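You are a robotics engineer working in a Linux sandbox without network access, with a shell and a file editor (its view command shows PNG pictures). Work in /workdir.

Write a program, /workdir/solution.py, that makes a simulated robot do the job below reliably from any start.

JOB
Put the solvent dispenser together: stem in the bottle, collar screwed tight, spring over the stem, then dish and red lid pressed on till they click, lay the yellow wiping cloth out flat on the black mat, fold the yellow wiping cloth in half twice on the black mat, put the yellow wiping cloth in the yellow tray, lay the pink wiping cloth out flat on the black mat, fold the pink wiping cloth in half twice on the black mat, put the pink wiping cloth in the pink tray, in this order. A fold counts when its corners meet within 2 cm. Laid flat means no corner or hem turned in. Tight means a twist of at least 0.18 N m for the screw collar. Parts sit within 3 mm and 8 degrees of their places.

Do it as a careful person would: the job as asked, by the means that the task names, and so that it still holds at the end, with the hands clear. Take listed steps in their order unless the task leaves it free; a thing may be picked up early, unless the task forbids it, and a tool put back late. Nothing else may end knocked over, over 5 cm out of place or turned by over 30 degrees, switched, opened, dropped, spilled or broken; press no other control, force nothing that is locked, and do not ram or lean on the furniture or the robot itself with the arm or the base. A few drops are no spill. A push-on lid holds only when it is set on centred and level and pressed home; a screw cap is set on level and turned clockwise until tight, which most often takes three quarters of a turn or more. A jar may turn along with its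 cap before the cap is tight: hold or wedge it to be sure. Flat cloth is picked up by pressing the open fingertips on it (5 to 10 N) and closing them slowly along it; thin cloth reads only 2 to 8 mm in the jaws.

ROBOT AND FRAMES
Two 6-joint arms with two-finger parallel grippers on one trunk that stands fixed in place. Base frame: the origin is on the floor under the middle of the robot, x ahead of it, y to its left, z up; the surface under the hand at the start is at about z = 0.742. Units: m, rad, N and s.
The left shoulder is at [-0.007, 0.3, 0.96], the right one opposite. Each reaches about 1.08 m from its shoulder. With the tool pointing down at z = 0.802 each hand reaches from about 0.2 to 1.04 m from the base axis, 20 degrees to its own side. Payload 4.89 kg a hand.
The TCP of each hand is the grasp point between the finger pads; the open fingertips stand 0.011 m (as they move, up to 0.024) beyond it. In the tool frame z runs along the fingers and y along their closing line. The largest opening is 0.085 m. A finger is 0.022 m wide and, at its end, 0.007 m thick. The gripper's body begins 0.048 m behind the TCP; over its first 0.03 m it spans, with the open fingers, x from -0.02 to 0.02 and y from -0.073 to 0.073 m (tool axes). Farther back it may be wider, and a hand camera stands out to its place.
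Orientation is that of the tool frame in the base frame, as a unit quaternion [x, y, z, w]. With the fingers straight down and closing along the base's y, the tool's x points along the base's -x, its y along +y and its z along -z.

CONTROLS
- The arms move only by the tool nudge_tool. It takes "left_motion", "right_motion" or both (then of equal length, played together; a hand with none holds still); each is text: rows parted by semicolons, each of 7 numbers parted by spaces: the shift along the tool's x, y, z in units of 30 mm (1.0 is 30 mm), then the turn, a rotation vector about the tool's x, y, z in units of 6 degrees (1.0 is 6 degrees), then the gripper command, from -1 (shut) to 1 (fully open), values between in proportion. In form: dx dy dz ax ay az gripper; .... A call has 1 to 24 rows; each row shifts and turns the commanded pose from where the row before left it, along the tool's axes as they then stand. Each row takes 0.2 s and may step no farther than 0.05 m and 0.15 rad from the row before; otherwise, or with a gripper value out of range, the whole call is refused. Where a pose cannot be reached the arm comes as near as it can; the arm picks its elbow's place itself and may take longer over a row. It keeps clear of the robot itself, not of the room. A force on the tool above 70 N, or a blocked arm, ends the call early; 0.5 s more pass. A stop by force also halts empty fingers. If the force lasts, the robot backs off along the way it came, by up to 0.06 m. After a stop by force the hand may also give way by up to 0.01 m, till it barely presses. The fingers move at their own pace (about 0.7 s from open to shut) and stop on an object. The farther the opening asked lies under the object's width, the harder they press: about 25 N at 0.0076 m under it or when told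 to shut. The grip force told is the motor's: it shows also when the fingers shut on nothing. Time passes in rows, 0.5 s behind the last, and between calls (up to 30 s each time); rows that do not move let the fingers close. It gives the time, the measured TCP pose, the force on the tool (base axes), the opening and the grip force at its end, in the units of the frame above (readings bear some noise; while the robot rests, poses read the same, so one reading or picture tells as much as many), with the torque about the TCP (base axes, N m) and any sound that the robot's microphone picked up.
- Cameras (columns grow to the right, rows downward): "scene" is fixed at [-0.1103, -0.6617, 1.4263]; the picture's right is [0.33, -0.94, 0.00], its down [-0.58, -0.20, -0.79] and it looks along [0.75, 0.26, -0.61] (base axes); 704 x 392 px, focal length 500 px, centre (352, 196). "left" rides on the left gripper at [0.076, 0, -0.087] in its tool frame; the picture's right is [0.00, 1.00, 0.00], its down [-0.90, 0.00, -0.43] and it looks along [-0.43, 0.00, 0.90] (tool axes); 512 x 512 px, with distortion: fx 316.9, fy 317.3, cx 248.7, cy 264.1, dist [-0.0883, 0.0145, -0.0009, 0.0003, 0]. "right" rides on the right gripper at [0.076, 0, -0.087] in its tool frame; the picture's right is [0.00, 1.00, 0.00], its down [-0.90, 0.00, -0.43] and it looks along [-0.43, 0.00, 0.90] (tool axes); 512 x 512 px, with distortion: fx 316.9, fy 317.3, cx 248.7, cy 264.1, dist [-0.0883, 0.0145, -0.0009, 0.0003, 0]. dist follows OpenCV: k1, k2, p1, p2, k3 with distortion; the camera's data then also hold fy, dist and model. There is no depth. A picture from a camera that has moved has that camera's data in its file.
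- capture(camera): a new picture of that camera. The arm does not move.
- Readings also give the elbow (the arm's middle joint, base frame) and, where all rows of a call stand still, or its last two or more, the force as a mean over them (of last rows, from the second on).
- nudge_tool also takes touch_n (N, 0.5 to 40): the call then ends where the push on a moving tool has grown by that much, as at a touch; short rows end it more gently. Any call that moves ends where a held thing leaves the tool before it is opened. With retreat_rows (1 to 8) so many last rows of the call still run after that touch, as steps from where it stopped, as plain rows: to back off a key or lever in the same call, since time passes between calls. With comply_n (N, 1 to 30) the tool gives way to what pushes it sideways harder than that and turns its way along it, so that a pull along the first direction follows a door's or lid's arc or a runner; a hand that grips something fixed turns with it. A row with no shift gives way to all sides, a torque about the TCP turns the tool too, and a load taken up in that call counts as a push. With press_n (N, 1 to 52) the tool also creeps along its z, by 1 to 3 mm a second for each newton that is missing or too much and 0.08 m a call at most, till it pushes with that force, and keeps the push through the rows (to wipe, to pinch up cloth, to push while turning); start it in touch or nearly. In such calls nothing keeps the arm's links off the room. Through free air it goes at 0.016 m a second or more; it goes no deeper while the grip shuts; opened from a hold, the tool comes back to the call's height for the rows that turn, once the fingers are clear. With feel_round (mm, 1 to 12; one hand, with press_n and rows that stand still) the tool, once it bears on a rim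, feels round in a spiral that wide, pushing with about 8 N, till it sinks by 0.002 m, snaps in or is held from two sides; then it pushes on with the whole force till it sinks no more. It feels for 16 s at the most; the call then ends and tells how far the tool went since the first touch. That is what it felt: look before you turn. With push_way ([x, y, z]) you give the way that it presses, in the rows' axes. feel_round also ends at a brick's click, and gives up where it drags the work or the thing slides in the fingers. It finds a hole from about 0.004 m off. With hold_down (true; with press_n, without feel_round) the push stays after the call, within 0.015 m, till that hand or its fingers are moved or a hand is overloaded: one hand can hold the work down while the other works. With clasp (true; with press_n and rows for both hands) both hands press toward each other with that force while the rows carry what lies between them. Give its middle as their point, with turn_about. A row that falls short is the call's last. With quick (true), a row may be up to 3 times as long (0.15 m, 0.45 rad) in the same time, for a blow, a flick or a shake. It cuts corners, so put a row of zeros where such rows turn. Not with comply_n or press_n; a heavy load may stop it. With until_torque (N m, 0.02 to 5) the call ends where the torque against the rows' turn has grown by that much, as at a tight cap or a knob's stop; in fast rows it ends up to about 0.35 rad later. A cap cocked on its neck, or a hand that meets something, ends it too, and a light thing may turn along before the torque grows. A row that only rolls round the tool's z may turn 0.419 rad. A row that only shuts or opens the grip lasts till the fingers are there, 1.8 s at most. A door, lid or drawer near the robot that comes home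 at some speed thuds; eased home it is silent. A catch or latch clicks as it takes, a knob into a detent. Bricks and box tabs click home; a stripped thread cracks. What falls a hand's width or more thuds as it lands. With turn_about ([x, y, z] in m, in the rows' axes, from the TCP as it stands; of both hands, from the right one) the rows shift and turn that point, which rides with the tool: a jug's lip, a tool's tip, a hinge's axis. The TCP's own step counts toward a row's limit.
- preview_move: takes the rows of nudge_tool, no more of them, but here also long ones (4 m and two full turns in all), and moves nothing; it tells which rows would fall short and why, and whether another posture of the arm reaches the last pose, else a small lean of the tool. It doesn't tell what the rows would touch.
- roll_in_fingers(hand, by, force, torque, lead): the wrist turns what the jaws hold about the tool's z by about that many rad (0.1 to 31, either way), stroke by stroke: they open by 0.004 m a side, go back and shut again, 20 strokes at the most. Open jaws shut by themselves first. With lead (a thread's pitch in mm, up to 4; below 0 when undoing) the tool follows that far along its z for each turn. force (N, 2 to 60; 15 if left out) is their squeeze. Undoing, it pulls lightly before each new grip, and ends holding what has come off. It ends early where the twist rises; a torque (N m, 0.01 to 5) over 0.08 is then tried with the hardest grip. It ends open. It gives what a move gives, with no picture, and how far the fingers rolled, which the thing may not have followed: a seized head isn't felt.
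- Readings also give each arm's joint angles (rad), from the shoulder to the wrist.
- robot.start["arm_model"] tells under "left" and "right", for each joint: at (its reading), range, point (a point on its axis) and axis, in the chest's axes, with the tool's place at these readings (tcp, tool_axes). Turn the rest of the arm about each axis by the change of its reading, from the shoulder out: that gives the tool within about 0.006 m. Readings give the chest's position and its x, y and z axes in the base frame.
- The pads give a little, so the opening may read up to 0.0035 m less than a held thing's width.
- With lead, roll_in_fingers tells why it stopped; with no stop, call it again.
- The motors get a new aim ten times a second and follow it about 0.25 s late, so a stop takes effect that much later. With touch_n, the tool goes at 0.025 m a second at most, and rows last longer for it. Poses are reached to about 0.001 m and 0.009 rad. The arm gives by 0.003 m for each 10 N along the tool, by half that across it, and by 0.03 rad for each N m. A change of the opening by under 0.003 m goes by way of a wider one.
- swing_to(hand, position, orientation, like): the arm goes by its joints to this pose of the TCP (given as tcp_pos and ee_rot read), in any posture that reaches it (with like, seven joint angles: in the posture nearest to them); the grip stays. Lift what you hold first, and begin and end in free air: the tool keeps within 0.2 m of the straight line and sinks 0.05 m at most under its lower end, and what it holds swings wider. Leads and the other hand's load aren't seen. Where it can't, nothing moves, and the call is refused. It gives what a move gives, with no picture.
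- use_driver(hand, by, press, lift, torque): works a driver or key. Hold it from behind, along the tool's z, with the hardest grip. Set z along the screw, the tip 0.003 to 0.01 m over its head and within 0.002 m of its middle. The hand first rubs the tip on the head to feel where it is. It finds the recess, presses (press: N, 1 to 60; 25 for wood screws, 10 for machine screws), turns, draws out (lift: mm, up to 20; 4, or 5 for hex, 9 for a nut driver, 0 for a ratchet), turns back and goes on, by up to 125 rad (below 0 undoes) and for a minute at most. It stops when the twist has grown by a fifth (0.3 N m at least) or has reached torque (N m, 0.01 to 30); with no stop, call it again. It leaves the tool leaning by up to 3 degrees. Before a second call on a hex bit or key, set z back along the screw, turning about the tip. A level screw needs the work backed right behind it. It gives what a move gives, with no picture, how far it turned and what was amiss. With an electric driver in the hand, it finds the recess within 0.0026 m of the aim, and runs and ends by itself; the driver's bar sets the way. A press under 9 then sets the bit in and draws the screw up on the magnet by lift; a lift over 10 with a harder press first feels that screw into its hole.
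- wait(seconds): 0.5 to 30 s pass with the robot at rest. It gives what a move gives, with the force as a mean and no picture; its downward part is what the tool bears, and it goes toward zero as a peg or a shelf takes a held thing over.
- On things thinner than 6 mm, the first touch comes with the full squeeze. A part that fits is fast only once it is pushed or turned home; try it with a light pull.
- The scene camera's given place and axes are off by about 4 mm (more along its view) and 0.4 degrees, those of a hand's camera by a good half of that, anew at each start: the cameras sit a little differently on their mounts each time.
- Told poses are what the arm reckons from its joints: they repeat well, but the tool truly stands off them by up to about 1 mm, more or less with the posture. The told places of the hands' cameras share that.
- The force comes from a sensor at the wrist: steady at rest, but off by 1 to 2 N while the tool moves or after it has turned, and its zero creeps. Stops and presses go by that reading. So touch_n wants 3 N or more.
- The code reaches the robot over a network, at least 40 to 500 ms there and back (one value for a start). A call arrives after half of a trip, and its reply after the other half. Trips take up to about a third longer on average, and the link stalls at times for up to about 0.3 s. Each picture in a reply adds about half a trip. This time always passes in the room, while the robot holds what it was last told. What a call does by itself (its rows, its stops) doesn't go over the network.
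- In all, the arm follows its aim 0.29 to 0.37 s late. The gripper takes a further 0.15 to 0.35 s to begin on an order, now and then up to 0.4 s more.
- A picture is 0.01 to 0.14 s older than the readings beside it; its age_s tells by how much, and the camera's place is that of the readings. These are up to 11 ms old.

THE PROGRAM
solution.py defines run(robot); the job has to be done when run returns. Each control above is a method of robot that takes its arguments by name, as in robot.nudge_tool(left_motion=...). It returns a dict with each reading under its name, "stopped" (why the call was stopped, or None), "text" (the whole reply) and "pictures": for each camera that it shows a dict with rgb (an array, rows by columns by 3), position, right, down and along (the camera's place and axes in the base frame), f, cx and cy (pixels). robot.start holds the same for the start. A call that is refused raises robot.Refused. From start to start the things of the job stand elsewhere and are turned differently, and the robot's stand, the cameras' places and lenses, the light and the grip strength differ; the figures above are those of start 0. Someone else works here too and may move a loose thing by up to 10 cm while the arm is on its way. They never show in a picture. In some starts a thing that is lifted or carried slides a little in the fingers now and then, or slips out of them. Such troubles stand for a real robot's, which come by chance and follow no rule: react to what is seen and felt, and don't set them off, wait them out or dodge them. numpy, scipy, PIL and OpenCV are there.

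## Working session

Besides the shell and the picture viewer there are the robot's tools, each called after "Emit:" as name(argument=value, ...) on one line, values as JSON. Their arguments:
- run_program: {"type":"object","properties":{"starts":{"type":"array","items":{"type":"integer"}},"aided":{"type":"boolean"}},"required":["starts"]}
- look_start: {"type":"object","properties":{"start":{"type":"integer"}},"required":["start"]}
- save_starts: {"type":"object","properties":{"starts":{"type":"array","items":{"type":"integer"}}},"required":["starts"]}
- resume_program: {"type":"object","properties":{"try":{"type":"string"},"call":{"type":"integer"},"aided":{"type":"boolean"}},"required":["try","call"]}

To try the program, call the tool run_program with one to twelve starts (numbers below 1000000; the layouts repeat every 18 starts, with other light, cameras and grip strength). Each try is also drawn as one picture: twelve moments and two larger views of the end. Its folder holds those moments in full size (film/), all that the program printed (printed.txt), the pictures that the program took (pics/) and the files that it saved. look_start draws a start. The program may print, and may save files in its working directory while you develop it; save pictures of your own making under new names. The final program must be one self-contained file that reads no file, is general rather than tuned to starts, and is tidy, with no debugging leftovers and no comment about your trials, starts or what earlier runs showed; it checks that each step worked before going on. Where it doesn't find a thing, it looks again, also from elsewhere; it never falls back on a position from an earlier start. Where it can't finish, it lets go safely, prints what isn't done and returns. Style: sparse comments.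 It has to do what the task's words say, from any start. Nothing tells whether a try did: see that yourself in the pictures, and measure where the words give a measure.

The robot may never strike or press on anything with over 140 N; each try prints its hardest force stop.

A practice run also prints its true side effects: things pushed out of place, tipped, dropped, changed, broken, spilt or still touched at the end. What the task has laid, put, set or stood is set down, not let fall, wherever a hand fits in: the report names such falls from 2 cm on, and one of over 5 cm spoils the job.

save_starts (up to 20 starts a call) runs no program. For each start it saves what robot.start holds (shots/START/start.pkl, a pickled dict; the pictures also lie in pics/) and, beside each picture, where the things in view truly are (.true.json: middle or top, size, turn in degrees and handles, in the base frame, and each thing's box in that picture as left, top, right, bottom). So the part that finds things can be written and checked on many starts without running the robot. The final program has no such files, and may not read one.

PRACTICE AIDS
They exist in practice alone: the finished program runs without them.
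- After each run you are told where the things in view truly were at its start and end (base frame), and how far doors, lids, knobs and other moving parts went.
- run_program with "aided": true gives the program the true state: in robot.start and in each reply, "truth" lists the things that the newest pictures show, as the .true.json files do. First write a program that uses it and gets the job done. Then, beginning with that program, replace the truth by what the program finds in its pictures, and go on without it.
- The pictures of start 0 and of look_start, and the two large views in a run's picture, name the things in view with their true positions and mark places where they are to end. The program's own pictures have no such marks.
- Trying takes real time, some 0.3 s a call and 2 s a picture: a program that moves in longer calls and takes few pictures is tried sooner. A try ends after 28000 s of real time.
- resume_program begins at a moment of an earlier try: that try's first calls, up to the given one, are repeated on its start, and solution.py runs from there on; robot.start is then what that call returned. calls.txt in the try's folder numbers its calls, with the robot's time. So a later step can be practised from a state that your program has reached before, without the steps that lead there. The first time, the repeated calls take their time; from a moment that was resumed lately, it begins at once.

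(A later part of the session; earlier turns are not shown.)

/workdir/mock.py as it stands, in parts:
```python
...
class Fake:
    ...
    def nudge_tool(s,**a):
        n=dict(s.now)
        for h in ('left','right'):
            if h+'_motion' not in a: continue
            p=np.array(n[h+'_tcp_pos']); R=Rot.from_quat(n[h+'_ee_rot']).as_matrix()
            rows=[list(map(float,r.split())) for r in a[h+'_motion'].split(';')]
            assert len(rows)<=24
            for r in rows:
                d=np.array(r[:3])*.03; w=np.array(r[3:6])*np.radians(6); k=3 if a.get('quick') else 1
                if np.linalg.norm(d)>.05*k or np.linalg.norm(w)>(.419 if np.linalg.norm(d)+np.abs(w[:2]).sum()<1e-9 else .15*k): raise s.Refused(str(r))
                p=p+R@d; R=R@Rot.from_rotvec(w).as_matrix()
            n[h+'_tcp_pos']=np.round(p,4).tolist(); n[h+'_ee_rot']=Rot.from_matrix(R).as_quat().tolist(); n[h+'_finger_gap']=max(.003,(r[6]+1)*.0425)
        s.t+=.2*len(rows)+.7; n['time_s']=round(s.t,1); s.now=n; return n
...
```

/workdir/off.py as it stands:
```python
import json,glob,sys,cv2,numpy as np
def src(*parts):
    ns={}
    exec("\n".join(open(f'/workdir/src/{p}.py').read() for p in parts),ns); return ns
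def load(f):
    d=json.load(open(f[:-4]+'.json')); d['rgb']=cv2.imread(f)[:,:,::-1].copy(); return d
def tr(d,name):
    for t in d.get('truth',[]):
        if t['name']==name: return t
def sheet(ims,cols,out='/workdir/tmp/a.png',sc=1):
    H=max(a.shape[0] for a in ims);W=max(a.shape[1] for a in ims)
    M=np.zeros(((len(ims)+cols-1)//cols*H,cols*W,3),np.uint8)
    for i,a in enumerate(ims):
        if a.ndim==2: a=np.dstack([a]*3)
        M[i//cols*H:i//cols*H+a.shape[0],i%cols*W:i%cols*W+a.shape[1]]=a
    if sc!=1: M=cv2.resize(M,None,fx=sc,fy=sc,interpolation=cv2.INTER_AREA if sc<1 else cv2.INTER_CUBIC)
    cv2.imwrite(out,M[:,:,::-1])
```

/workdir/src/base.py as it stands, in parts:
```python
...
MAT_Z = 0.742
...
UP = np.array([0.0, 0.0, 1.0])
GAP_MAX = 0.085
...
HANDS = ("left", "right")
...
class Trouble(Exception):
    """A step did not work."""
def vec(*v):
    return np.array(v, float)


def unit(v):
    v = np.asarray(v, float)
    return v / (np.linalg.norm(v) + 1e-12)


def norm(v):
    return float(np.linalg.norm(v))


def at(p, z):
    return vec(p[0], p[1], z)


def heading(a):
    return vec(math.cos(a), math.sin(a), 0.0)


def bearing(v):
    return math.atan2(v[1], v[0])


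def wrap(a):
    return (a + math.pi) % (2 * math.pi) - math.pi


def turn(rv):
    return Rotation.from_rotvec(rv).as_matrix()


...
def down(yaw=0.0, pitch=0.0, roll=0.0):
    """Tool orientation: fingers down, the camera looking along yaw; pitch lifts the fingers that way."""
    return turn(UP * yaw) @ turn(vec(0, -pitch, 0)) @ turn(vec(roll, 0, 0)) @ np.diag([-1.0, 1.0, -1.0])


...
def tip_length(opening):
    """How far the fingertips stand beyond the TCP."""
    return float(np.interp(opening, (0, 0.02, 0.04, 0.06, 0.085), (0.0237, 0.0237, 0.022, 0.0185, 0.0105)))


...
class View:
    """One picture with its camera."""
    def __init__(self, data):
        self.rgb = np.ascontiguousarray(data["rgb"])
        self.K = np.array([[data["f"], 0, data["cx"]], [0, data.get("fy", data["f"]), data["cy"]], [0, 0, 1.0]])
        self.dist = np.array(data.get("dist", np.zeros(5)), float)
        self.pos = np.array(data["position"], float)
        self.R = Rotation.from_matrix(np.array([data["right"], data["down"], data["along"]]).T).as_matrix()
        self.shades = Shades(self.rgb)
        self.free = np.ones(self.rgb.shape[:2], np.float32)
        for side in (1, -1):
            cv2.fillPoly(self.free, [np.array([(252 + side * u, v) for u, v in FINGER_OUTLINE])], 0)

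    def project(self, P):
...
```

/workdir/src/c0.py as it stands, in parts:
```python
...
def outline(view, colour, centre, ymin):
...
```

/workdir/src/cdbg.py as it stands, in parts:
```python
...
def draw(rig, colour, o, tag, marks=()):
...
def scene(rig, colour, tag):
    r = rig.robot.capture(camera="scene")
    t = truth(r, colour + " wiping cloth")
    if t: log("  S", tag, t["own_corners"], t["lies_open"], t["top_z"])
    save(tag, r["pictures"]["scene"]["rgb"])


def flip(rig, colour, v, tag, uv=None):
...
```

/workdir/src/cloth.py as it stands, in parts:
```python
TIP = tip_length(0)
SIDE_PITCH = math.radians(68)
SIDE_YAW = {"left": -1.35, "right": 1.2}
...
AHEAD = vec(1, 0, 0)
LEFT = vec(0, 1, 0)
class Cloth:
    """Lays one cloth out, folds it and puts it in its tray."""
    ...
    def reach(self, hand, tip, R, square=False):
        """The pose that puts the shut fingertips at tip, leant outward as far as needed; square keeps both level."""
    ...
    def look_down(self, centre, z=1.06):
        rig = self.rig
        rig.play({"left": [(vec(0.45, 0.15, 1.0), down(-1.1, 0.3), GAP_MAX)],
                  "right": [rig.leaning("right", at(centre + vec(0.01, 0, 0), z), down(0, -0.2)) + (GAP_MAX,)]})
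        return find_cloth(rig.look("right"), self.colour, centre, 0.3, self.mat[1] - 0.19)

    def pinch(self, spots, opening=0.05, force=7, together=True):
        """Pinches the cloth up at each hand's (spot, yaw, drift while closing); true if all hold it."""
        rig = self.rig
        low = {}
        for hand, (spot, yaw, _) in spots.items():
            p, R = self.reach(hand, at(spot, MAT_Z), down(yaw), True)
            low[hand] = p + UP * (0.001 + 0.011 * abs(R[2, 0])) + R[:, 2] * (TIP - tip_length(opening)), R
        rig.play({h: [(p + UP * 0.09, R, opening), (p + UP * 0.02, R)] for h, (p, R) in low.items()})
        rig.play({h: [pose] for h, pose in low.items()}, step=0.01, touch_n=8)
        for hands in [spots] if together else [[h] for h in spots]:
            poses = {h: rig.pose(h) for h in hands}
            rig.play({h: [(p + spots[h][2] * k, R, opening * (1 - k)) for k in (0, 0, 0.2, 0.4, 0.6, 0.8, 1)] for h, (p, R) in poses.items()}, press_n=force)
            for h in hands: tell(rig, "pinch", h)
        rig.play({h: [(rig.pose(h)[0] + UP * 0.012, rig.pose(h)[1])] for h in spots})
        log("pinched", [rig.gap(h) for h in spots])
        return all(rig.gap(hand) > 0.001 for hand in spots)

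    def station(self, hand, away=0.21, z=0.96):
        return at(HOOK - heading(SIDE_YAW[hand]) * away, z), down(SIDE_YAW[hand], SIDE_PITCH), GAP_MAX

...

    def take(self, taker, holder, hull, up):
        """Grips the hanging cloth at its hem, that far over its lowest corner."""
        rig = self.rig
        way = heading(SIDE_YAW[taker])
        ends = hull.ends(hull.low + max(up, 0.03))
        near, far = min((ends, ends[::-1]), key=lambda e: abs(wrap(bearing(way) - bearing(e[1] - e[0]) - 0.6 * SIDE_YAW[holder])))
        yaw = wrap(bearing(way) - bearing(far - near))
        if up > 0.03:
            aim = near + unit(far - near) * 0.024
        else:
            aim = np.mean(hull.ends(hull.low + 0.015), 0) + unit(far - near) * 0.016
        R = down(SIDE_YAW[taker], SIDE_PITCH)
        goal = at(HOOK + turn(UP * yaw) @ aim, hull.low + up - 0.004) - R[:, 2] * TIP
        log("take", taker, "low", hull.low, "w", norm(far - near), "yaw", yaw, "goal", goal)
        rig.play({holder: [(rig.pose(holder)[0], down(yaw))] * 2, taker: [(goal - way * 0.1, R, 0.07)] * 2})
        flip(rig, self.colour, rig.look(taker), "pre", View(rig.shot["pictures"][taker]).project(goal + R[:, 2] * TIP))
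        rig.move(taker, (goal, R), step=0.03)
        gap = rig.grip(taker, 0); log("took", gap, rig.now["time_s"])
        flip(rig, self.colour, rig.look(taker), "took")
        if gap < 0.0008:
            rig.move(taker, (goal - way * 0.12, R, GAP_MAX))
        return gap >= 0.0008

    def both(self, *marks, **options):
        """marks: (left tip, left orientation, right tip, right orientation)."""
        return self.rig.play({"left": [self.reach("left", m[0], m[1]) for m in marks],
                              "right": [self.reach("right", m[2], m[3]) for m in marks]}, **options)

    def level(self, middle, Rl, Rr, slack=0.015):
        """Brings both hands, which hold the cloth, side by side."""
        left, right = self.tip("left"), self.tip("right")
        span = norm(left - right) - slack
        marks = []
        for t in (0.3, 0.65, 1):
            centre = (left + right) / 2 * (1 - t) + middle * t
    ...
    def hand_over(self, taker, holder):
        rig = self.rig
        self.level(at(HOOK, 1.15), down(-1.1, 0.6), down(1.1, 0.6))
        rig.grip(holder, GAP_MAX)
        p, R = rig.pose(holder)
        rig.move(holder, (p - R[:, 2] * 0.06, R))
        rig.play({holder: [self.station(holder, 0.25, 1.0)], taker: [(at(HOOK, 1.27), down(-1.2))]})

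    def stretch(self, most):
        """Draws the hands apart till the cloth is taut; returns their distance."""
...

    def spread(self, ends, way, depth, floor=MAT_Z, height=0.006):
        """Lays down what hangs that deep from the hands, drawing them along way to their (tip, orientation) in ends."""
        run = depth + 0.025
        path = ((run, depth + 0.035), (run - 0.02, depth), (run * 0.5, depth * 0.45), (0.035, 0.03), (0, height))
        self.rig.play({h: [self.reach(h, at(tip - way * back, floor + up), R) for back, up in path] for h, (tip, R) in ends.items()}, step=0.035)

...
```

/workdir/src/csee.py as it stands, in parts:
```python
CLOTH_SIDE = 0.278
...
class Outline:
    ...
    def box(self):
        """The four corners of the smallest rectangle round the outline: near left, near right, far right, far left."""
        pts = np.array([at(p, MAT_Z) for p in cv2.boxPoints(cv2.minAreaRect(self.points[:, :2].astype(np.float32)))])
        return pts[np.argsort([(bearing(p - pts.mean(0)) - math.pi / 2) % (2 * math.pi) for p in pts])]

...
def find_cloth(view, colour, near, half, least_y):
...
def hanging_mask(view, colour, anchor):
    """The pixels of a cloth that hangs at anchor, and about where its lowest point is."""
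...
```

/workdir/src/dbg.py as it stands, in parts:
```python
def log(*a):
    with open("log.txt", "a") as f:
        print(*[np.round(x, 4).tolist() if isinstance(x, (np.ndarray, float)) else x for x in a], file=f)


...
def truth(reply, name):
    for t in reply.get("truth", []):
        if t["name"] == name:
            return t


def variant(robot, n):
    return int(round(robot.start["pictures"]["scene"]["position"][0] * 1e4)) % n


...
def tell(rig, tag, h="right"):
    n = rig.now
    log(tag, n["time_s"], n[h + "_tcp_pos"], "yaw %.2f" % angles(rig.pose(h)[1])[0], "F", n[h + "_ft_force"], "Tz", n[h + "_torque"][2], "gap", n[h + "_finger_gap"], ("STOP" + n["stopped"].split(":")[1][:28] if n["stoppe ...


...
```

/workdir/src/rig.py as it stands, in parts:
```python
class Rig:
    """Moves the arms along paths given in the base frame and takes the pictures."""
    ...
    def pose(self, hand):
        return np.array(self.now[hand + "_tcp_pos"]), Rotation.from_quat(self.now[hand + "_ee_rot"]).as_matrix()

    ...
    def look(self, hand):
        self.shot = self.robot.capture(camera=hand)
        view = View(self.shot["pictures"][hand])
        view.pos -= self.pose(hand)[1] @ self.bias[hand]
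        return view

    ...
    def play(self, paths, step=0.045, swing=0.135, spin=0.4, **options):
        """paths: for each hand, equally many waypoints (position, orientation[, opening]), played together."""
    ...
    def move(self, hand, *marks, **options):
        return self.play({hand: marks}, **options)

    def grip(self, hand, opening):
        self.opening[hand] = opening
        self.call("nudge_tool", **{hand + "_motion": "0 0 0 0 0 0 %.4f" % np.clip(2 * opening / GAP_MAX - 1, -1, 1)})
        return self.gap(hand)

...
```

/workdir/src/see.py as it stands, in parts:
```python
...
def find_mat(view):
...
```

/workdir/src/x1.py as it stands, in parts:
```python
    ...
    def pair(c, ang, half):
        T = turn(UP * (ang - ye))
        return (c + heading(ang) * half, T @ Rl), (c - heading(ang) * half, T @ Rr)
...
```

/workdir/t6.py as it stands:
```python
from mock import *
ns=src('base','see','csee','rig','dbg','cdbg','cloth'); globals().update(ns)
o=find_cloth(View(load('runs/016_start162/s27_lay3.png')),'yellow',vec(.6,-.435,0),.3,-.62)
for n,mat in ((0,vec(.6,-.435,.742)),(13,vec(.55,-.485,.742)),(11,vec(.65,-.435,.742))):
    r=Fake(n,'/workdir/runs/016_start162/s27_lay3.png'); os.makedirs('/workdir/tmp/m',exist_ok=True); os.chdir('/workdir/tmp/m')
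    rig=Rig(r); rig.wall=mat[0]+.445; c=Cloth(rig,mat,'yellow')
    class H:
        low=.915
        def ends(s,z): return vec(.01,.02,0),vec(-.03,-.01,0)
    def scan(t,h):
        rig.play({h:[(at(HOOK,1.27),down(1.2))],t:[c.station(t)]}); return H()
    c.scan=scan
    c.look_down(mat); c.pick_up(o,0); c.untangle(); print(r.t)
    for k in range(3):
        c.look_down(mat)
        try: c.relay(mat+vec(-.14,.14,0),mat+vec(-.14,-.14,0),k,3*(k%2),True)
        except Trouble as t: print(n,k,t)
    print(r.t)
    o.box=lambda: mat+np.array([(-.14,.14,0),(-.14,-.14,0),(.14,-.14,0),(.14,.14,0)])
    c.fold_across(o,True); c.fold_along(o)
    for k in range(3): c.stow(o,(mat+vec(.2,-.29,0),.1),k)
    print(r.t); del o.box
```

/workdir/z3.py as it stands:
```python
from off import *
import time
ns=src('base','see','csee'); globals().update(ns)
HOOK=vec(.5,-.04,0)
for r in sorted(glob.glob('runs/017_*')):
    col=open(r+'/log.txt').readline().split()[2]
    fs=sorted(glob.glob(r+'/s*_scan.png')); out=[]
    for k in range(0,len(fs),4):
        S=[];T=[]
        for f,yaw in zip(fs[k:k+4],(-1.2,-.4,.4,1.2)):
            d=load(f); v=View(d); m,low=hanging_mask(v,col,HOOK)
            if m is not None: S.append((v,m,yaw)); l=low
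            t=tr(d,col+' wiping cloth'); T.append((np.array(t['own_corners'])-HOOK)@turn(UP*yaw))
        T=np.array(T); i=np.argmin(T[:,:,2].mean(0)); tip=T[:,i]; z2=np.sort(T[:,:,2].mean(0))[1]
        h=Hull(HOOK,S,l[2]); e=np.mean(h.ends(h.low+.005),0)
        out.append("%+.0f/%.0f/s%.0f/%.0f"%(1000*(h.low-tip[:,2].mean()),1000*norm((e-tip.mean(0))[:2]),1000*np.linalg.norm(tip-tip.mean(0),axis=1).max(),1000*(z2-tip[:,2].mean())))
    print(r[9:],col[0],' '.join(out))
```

```bash
cd /workdir; python3 - <<'E'
s=open('src/base.py').read()
s=s.replace('''        self.rgb = np.ascontiguousarray(data["rgb"])
''','''        # The gripper's body, at the foot of the picture, is a neutral grey.
        body = data["rgb"][492:510, 190:320].mean((0, 1)) + 0.5
        self.rgb = np.clip(data["rgb"] * (body[1] / body), 0, 255).astype(np.uint8)
''')
open('src/base.py','w').write(s)

s=open('src/cloth.py').read()
a=s.index("    def pinch("); b=s.index("    def station(")
s=s[:a]+'''    def set_on(self, spots, opening):
        """Sets each hand's fingertips down at its (spot, orientation, ...)."""
        rig = self.rig
        low = {}
        for hand, (spot, R, *_) in spots.items():
            p, R = self.reach(hand, at(spot, MAT_Z), R, opening > 0)
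            low[hand] = p + UP * (0.001 + 0.011 * abs(R[2, 0])) + R[:, 2] * (TIP - tip_length(opening)), R
        rig.play({h: [(p + UP * 0.09, R, opening), (p + UP * 0.018, R)] for h, (p, R) in low.items()})
        rig.play({h: [pose] for h, pose in low.items()}, step=0.01, touch_n=8)

    def close(self, drifts, opening, force, steps=5):
        rig = self.rig
        poses = {h: rig.pose(h) for h in drifts}
        rig.play({h: [(p + drifts[h] * k, R, opening * (1 - k)) for k in np.r_[0, np.linspace(0, 1, steps + 1)]] for h, (p, R) in poses.items()}, press_n=force)
        log("closed", opening, force, steps, [(rig.gap(h), rig.force(h)[2]) for h in drifts], rig.now["time_s"])

    def pinch(self, spots, opening=0.05, force=7, steps=5):
        """Pinches the cloth up at each hand's (spot, orientation, drift while closing); true if all hold it."""
        rig = self.rig
        self.set_on(spots, opening)
        self.close({h: s[2] for h, s in spots.items()}, opening, force, steps)
        rig.play({h: [(rig.pose(h)[0] + UP * 0.012, rig.pose(h)[1])] for h in spots})
        log("pinched", [rig.gap(h) for h in spots])
        return all(rig.gap(hand) > 0.001 for hand in spots)

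    def pinch_layers(self, spot, R, least, tries, drift=np.zeros(3)):
        rig = self.rig
        self.set_on({"right": (spot, R)}, tries[0][0])
        for k, (opening, force, steps) in enumerate(tries):
            self.close({"right": drift}, opening, force, steps)
            if rig.gap("right") > least:
                return True
            p, R = rig.pose("right")
            rig.move("right", *[(p - drift * t, R, tries[(k + 1) % len(tries)][0] * t) for t in (0.25, 0.5, 0.75, 1, 1)], press_n=4)
        rig.move("right", (p + UP * 0.1, R))
        return False

    def wipe(self, spots):
        """Draws the cloth along under each hand's shut fingertips: (spot, orientation, shift)."""
        rig = self.rig
        self.set_on(spots, 0)
        poses = {h: rig.pose(h) for h in spots}
        rig.play({h: [(p, R), (p, R), (p + spots[h][2], R)] for h, (p, R) in poses.items()}, step=0.008, press_n=4)
        for h in spots: tell(rig, "wiped", h)
        rig.play({h: [(rig.pose(h)[0] + UP * up, R) for up in (0.02, 0.16)] for h, (p, R) in poses.items()})

'''+s[b:]
a=s.index("    def take("); b=s.index("    def both(")
s=s[:a]+'''    def take(self, taker, holder, hull, up):
        """Grips the hanging cloth at its hem, that far over its lowest corner."""
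        rig = self.rig
        way = heading(SIDE_YAW[taker])
        ends = hull.ends(hull.low + max(up, 0.025))
        lowest = np.mean(hull.ends(hull.low), 0)

        def yaw_for(near, far):
            return wrap(bearing(way) - bearing(far - near))

        def cost(pair):
            awkward = abs(yaw_for(*pair) - 0.25 * SIDE_YAW[holder])
            return awkward + 99 * (awkward > 2.4) + 100 * norm(pair[0] - lowest) * (up < 0.03)

        near, far = min((ends, ends[::-1]), key=cost)
        yaw = yaw_for(near, far)
        aim = (near if up > 0.03 else lowest) + unit(far - near) * (0.024 if up > 0.03 else 0.017)
        R = down(SIDE_YAW[taker], SIDE_PITCH)
        goal = at(HOOK + turn(UP * yaw) @ aim, hull.low + up) - R[:, 2] * TIP
        lowest = at(HOOK + turn(UP * yaw) @ lowest, hull.low)
        rig.play({holder: [(rig.pose(holder)[0], down(yaw))] * 4, taker: [(goal - way * 0.1, R, 0.06 if up > 0.03 else 0.045)] * 4})
        view = rig.look(taker)
        seen = hanging_mask(view, self.colour, lowest)[1]
        if seen is not None and norm(seen - lowest) < 0.06:
            goal = goal + (seen - lowest) * (1 if up < 0.03 else UP)
        log("take", taker, "w", norm(far - near), "yaw", yaw, "fix", None if seen is None else seen - lowest)
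        flip(rig, self.colour, view, "pre", view.project(goal + R[:, 2] * TIP))
        rig.move(taker, (goal - way * 0.08, R), (goal, R), step=0.03)
        gap = rig.grip(taker, 0); log("took", gap, rig.now["time_s"])
        if gap < 0.0008:
            rig.move(taker, (goal - way * 0.12, R, GAP_MAX))
        return gap >= 0.0008

'''+s[b:]
a=s.index("    def spread(")
s=s[:a]+'''    def spread(self, ends, way, depth, floor=MAT_Z, height=0.006, drag=0.025, last=None):
        """Lays down what hangs that deep from the hands, drawing them along way to their (tip, orientation) in ends."""
        run = depth + drag
        paths = {}
        for h, (tip, R) in ends.items():
            path = [(-way * back, up) for back, up in ((run, depth + 0.035), (run - 0.02, depth), (run * 0.5, depth * 0.45))]
            path += last[h] if last else [(-way * 0.035, 0.03), (0, height)]
            paths[h] = [self.reach(h, at(tip + shift, floor + up), R) for shift, up in path]
        self.rig.play(paths, step=0.035)

    def let_go(self, shifts, opening=0.04, **options):
        rig = self.rig
        poses = {h: rig.pose(h) + (shift,) for h, shift in shifts.items()}
        rig.play({h: [(p + shift * k, R, opening * min(k, 1)) for k in (0.2, 0.4, 0.6, 0.8, 1, 1.15)] for h, (p, R, shift) in poses.items()}, **options)
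        rig.play({h: [(rig.pose(h)[0] + UP * up, R) for up in (0.03, 0.15)] for h, (p, R, _) in poses.items()})

    def pick_up(self, outline, choice):
        rig = self.rig
        corners = sorted(outline.corners(), key=lambda k: k[3])
        _, p, into, _ = corners[choice % len(corners)]
        spot = p + into * 0.04
        yaw = wrap(2 * bearing(into)) / 2
        draw(rig, self.colour, outline, "heap", [spot])
        if not self.pinch({"right": (spot, down(yaw), np.zeros(3))}):
            return False
        above = at((spot + self.mat + vec(-0.1, 0.15, 0)) / 2, 1.17)
        rig.move("right", self.reach("right", at(spot, 0.92), down(yaw)), self.reach("right", above, down(yaw / 2 - 0.6)), (at(HOOK, 1.2), down(-1.2)))
        return True

    def untangle(self):
        """Passes the hanging cloth from corner to corner, then lays it down doubled, with one hem lying free."""
        rig = self.rig
        holder, taker = "right", "left"
        for turns in range(8):
            hull = self.scan(taker, holder)
            if holder == "left" and (self.tip(holder)[2] - hull.low > 0.255 or turns > 2):
                if self.take(taker, holder, hull, 0.07):
                    break
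            elif self.take(taker, holder, hull, 0.014):
                self.hand_over(taker, holder)
                holder, taker = taker, holder
        else:
            raise Trouble("no corner")
        Rl, Rr = down(-1.1, 0.55), down(1.1, 0.55)
        self.level(at(self.mat + vec(-0.1, 0.1, 0), 1.08), Rl, Rr, -0.01)
        side = LEFT * self.stretch(0.35) / 2
        scene(rig, self.colour, "hang")
        end = self.mat + vec(0.08, 0.05, 0)
        self.spread({"left": (end + side, Rl), "right": (end - side, Rr)}, AHEAD, 0.22, height=0.012)
        self.let_go({"left": LEFT * 0.02, "right": -LEFT * 0.02}, 0.05)

    def relay(self, left, right, kind, flipped=False):
        """Takes the near corners, lets the cloth hang from them and lays it on the mat."""
        rig = self.rig
        along = unit(at(right - left, 0))
        into = np.cross(UP, along)
        w = 0.032
        spots = {}
        for hand, corner, k in (("left", left, 1), ("right", right, -1)):
            for close, aside, yaw in ((along * k, into, bearing(into)), (into, along * k, bearing(along * k)))[kind:]:
                spots[hand] = (corner + close * (0.006 + w / 2) + aside * 0.014, down(yaw), close * w / 2)
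                try:
                    self.reach(hand, *spots[hand][:2], True)
                    break
                except Trouble:
                    log("other grip")
        if not self.pinch(spots, w):
            self.let_go({h: -s[2] for h, s in spots.items()}, w)
            return False
        Z = turn(UP * -bearing(into))
        R = {h: Z @ s[1] for h, s in spots.items()}
        out = {h: -unit(Z @ s[2]) for h, s in spots.items()}
        inset = (spots["right"][0] + spots["right"][2] - right) @ into
        self.level(at(self.mat + vec(0.0, 0.03, 0), 1.04), R["left"], R["right"], 0.0)
        side = LEFT * self.stretch(norm(self.tip("left") - self.tip("right")) + 0.05) / 2
        end = self.mat + AHEAD * (inset - CLOTH_SIDE / 2 - 0.018)
        last = {h: [(AHEAD * (0.002 if kind else 0.02), 0.025), (-out[h] * (0.014 if kind else 0.006), 0.004)] for h in HANDS}
        self.spread({"left": (end + side, R["left"]), "right": (end - side, R["right"])}, -AHEAD, CLOTH_SIDE - inset - 0.005, last=last)
        self.let_go({h: out[h] * (0.034 if kind else 0.024) for h in HANDS}, w, press_n=3)
        return True

    def unroll(self, outline):
        nl, nr, fr, fl = outline.box()
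        across, ahead = unit(fl - fr), unit(fl - nl)
        self.wipe({"left": (fl - across * 0.03 - ahead * 0.022, down(-1.2), AHEAD * 0.055), "right": (fr + across * 0.03 - ahead * 0.022, down(1.2), AHEAD * 0.055)})

    def fold_across(self, outline):
        nl, nr, fr, fl = outline.box()
        left, right = (far + unit(near - far) * CLOTH_SIDE / 2 for near, far in ((nl, fl), (nr, fr)))
        across = unit(left - right)
        still = np.zeros(3)
        if not self.pinch({"left": (left - across * 0.025, down(bearing(-across)), still), "right": (right + across * 0.025, down(bearing(across)), still)}, 0.045):
            raise Trouble("no crease")
        side = LEFT * norm(self.tip("left") - self.tip("right")) / 2
        Rl, Rr = down(-math.pi / 2), down(math.pi / 2)
        self.level(at((left + right) / 2, MAT_Z + 0.15), Rl, Rr, -0.003)
        scene(self.rig, self.colour, "hang")
        end = self.mat + vec(-0.06, 0.0, 0)
        self.spread({"left": (end + side, Rl), "right": (end - side, Rr)}, -AHEAD, 0.115, height=0.008)
        self.let_go({h: -AHEAD * 0.026 for h in HANDS}, 0.03)

    def fold_along(self, outline, tries):
        nl, nr, fr, fl = outline.box()
        centre = (nl + nr + fr + fl) / 4
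        across = unit(nl + fl - nr - fr)
        if not self.pinch_layers(centre, down(bearing(across) - math.pi / 2), 0.0055, tries):
            raise Trouble("no crease")
        self.rig.move("right", (at(centre, MAT_Z + 0.17), down()))
        scene(self.rig, self.colour, "hang")
        self.spread({"right": (at(centre, 0) - LEFT * 0.06, down())}, -LEFT, 0.115, height=0.01)
        self.let_go({"right": -LEFT * 0.026}, 0.035)

    def stow(self, outline, tray, kind, tries):
        rig = self.rig
        middle, skew = tray
        nl, nr, fr, fl = outline.box()
        into = unit(nl + fl - nr - fr)
        yaw = bearing(into) - math.pi / 2
        if kind == 0:
            inset = 0.02
            held = self.pinch_layers((nr + fr) / 2 + into * 0.014, down(yaw, 0, 0.13), 0.006, [(0.044, 8, 5), (0.044, 14, 5)], into * 0.022)
        else:
            inset = 0.07
            held = self.pinch_layers((nr + fr) / 2 + into * inset, down(yaw), 0.012, tries)
        if not held:
            raise Trouble("no packet")
        R = down(skew)
        way = heading(skew - math.pi / 2)
        depth = 0.139 - inset
        end = middle + way * (0.052 if kind == 0 else 0)
        rig.move("right", (rig.pose("right")[0] + UP * 0.165, down(yaw)))
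        scene(rig, self.colour, "hang"); log("gap", rig.gap("right"))
        if kind == 1:
            rig.move("right", (at(middle, 0.92), R), (at(middle, 0.744 + 0.014 + TIP), R), step=0.035)
        else:
            rig.move("right", (at(end - way * depth, 0.93), R))
            self.spread({"right": (end, R)}, way, depth - 0.005, 0.744, 0.014, 0.005)
        self.let_go({"right": np.zeros(3)}, 0.05 if kind else 0.028)
'''
open('src/cloth.py','w').write(s)
E
cat > src/x8.py <<'E'


def run(robot):
    rig = Rig(robot)
    var = variant(robot, 72)
    rng = np.random.default_rng(variant(robot, 100000))
    colour = ("yellow", "pink")[var % 2]
    log("var", var, colour)
    mat = np.array(truth(robot.start, "black mat")["top"])
    rig.wall = mat[0] + 0.445
    c = Cloth(rig, mat, colour)
    try:
        o = c.look_down(mat + (vec(-0.05, 0.3, 0) if colour == "yellow" else vec(0.19, 0.3, 0)), 1.02)
        if not c.pick_up(o, var // 2 % 3): return
        c.untangle()
        for n in range(2):
            o = c.look_down(mat)
            hems = o.hems()
            draw(rig, colour, o, "lay", hems[0][1:] if hems else ())
            log("hems", [round(float(h[0]), 1) for h in hems], rig.now["time_s"])
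            if o.area > 0.8 * CLOTH_SIDE ** 2: break
            if not hems or hems[0][0] > 6: return
            kind = int(rng.random() < 0.35)
            log("relay", kind, 3)
            c.relay(hems[0][1], hems[0][2], kind)
        else:
            o = c.look_down(mat)
            draw(rig, colour, o, "lay")
        if o.area < 0.8 * CLOTH_SIDE ** 2: return
        if o.area < 0.98 * CLOTH_SIDE ** 2:
            c.unroll(o)
            o = c.look_down(mat)
            draw(rig, colour, o, "wiped")
        c.fold_across(o)
        o = c.look_down(mat, 1.03)
        draw(rig, colour, o, "fold1")
        tries = [(0.05, 7, 2), (0.05, 12, 5), (0.07, 7, 2), (0.05, 20, 5), (0.05, 12, 1), (0.035, 12, 3)]
        c.fold_along(o, [tries[i] for i in rng.permutation(6)[:4]])
        t = truth(robot.start, colour + " tray")
        tray = np.array(t["top"]), math.radians(t["yaw"] + 90)
        o = c.look_down(mat, 0.97)
        draw(rig, colour, o, "fold2")
        kind = int(rng.random() < 0.4)
        log("stow", kind)
        c.stow(o, tray, kind, [tries[i] for i in rng.permutation(5)[:3]])
        rig.move("right", (at(tray[0], 0.97), down(0, -0.2), GAP_MAX))
        draw(rig, colour, find_cloth(rig.look("right"), colour, tray[0], 0.15, -9), "end")
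    except Trouble as t:
        log("TROUBLE", t)
E
./build.sh base see csee rig dbg cdbg cloth x8; python3 - <<'E'
s=open('/workdir/t6.py').read()
s=s.replace("for k in range(3):\n        c.look_down","for k in range(2):\n        c.look_down").replace("k,3*(k%2),True)","k)")
s=s.replace("c.fold_across(o,True); c.fold_along(o)","c.unroll(o); c.fold_across(o); import mock; r.min=.02; c.fold_along(o,[(.05,7,2),(.05,7,1)])").replace("for k in range(3): c.stow(o,(mat+vec(.2,-.29,0),.1),k)","for k in range(2): c.stow(o,(mat+vec(.2,-.29,0),.1),k,[(.05,7,2)])")
open('/workdir/t6.py','w').write(s)
s=open('/workdir/mock.py').read().replace("max(.003,","max(getattr(s,'min',.003),"); open('/workdir/mock.py','w').write(s)
E
python3 t6.py; python3 z3.py | grep -E "252|211"; cat > z4.py <<'E'
from off import *
ns=src('base','see','csee'); globals().update(ns)
for r in sorted(glob.glob('runs/017_*')):
    col=open(r+'/log.txt').readline().split()[2]; out=[]
    for f in sorted(glob.glob(r+'/s*_lay.png')):
        d=load(f); s=int(r.split('start')[1]); mat=vec(.6,-.435,0) if s%18==0 else vec(.55,-.485,0)
        o=find_cloth(View(d),col,mat,.3,mat[1]-.19); t=np.array(tr(d,col+' wiping cloth')['own_corners']); H=o.hems()
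        if H:
            i=[np.argmin(np.linalg.norm((t-p)[:,:2],axis=1)) for p in H[0][1:]]
            out.append("%.2f:%.1f(%.0f,%.0f,%s)"%(o.area/.278**2,H[0][0],*[1000*norm((t[k]-p)[:2]) for k,p in zip(i,H[0][1:])],'adj' if (i[0]-i[1])%2 else 'diag'))
    print(r[9:],' '.join(out))
E
python3 z4.py; python3 -c "
from off import *
ns=src('base','see'); globals().update(ns)
print(find_mat(View(load('runs/017_start252/pics/000_right.png'))))
v=View(load('runs/017_start252/s01_heap.png')); sheet([v.rgb,(v.shades.pink*255).astype('uint8'),(v.shades.yellow*255).astype('uint8')],3,sc=.5)
for r in (252,270,211): print(np.round([ (lambda b:(b[0]/b[1],b[2]/b[1]))(load(f)['rgb'][492:510,190:320].mean((0,1))) for f in sorted(glob.glob(f'runs/017_start{r}/s*.png'))[:14:2]],2).tolist())"
```

```text
1155 solution.py
52.49999999999999
98.5
162.29999999999998
52.49999999999999
98.9
162.7
52.49999999999999
98.5
162.29999999999998
start211 p +93/81/s31/44 +5/47/s4/8 +126/17/s5/36 -80/40/s8/16 +109/25/s3/20 +2/20/s5/49 +117/47/s3/35 +0/38/s4/49
start252 p +26/58/s5/19 -159/150/s2/43 +76/46/s5/1 -208/200/s6/19 +16/88/s4/25 -206/208/s12/59 +11/39/s12/40 -132/165/s3/88
start211 
start229 0.51:3.1(3,2,adj) 0.88:1.3(28,28,adj) 0.84:1.7(28,24,adj) 0.84:13.4(18,3,adj)
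start234 0.55:1.8(4,5,adj) 0.86:3.6(3,4,adj) 0.89:6.8(45,34,adj) 0.76:3.4(76,36,adj)
start247 0.59:2.2(1,5,adj) 0.92:3.3(2,2,adj) 0.94:5.1(3,1,adj)
start252 
start265 0.64:4.2(1,4,adj) 0.99:1.4(3,5,adj) 0.95:2.8(3,14,adj) 0.89:3.8(3,30,adj)
start270 0.60:1.0(3,2,adj) 0.93:2.3(2,3,adj) 0.83:1.4(11,29,adj) 0.83:2.7(18,27,adj)
start283 0.54:3.6(2,8,adj)
start288 0.41:4.0(46,55,diag) 0.46:2.8(22,3,diag) 0.50:2.9(77,40,diag) 0.60:4.8(56,76,diag)
start301 0.31:6.0(8,1,diag) 0.31:6.0(7,1,diag) 0.47:2.6(4,35,diag) 0.45:13.1(36,1,adj)
start306 0.52:4.9(3,50,adj) 0.64:2.8(15,1,adj) 0.82:2.5(12,1,adj) 0.82:4.5(13,0,adj)
start324 0.65:1.4(6,6,adj) 0.94:7.1(6,47,adj) 0.87:5.1(31,35,adj) 0.85:4.6(34,34,adj)
None
[[0.68, 1.22], [0.67, 1.16], [0.67, 1.17], [0.45, 1.08], [0.46, 1.08], [0.67, 1.16], [0.66, 1.18]]
[[1.01, 0.98], [0.91, 0.83], [0.87, 0.96], [0.83, 0.81], [0.82, 0.8], [0.9, 0.87], [0.93, 0.85]]
[[0.97, 0.99], [0.67, 1.19], [0.68, 1.18], [0.87, 0.74], [0.86, 0.73], [0.68, 1.19], [0.68, 1.19]]
```

```bash
cd /workdir; ls; wc -l src/*.py
```

```text
__pycache__
build.sh
cam.py
lay.py
mock.py
mont.py
off.py
pics
r.sh
runs
shots
solution.py
src
start0
t2.py
t3.py
t4.py
t5.py
t6.py
t_see.py
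tmp
z1.py
z2.py
z3.py
z4.py
  175 src/base.py
   88 src/c0.py
   38 src/cdbg.py
  317 src/cloth.py
  120 src/csee.py
   86 src/dbg.py
  403 src/disp.py
  133 src/rig.py
  237 src/see.py
   53 src/x1.py
  122 src/x2.py
  109 src/x3.py
    9 src/x4.py
   15 src/x5.py
   69 src/x6.py
  116 src/x7.py
   49 src/x8.py
 2139 total
```

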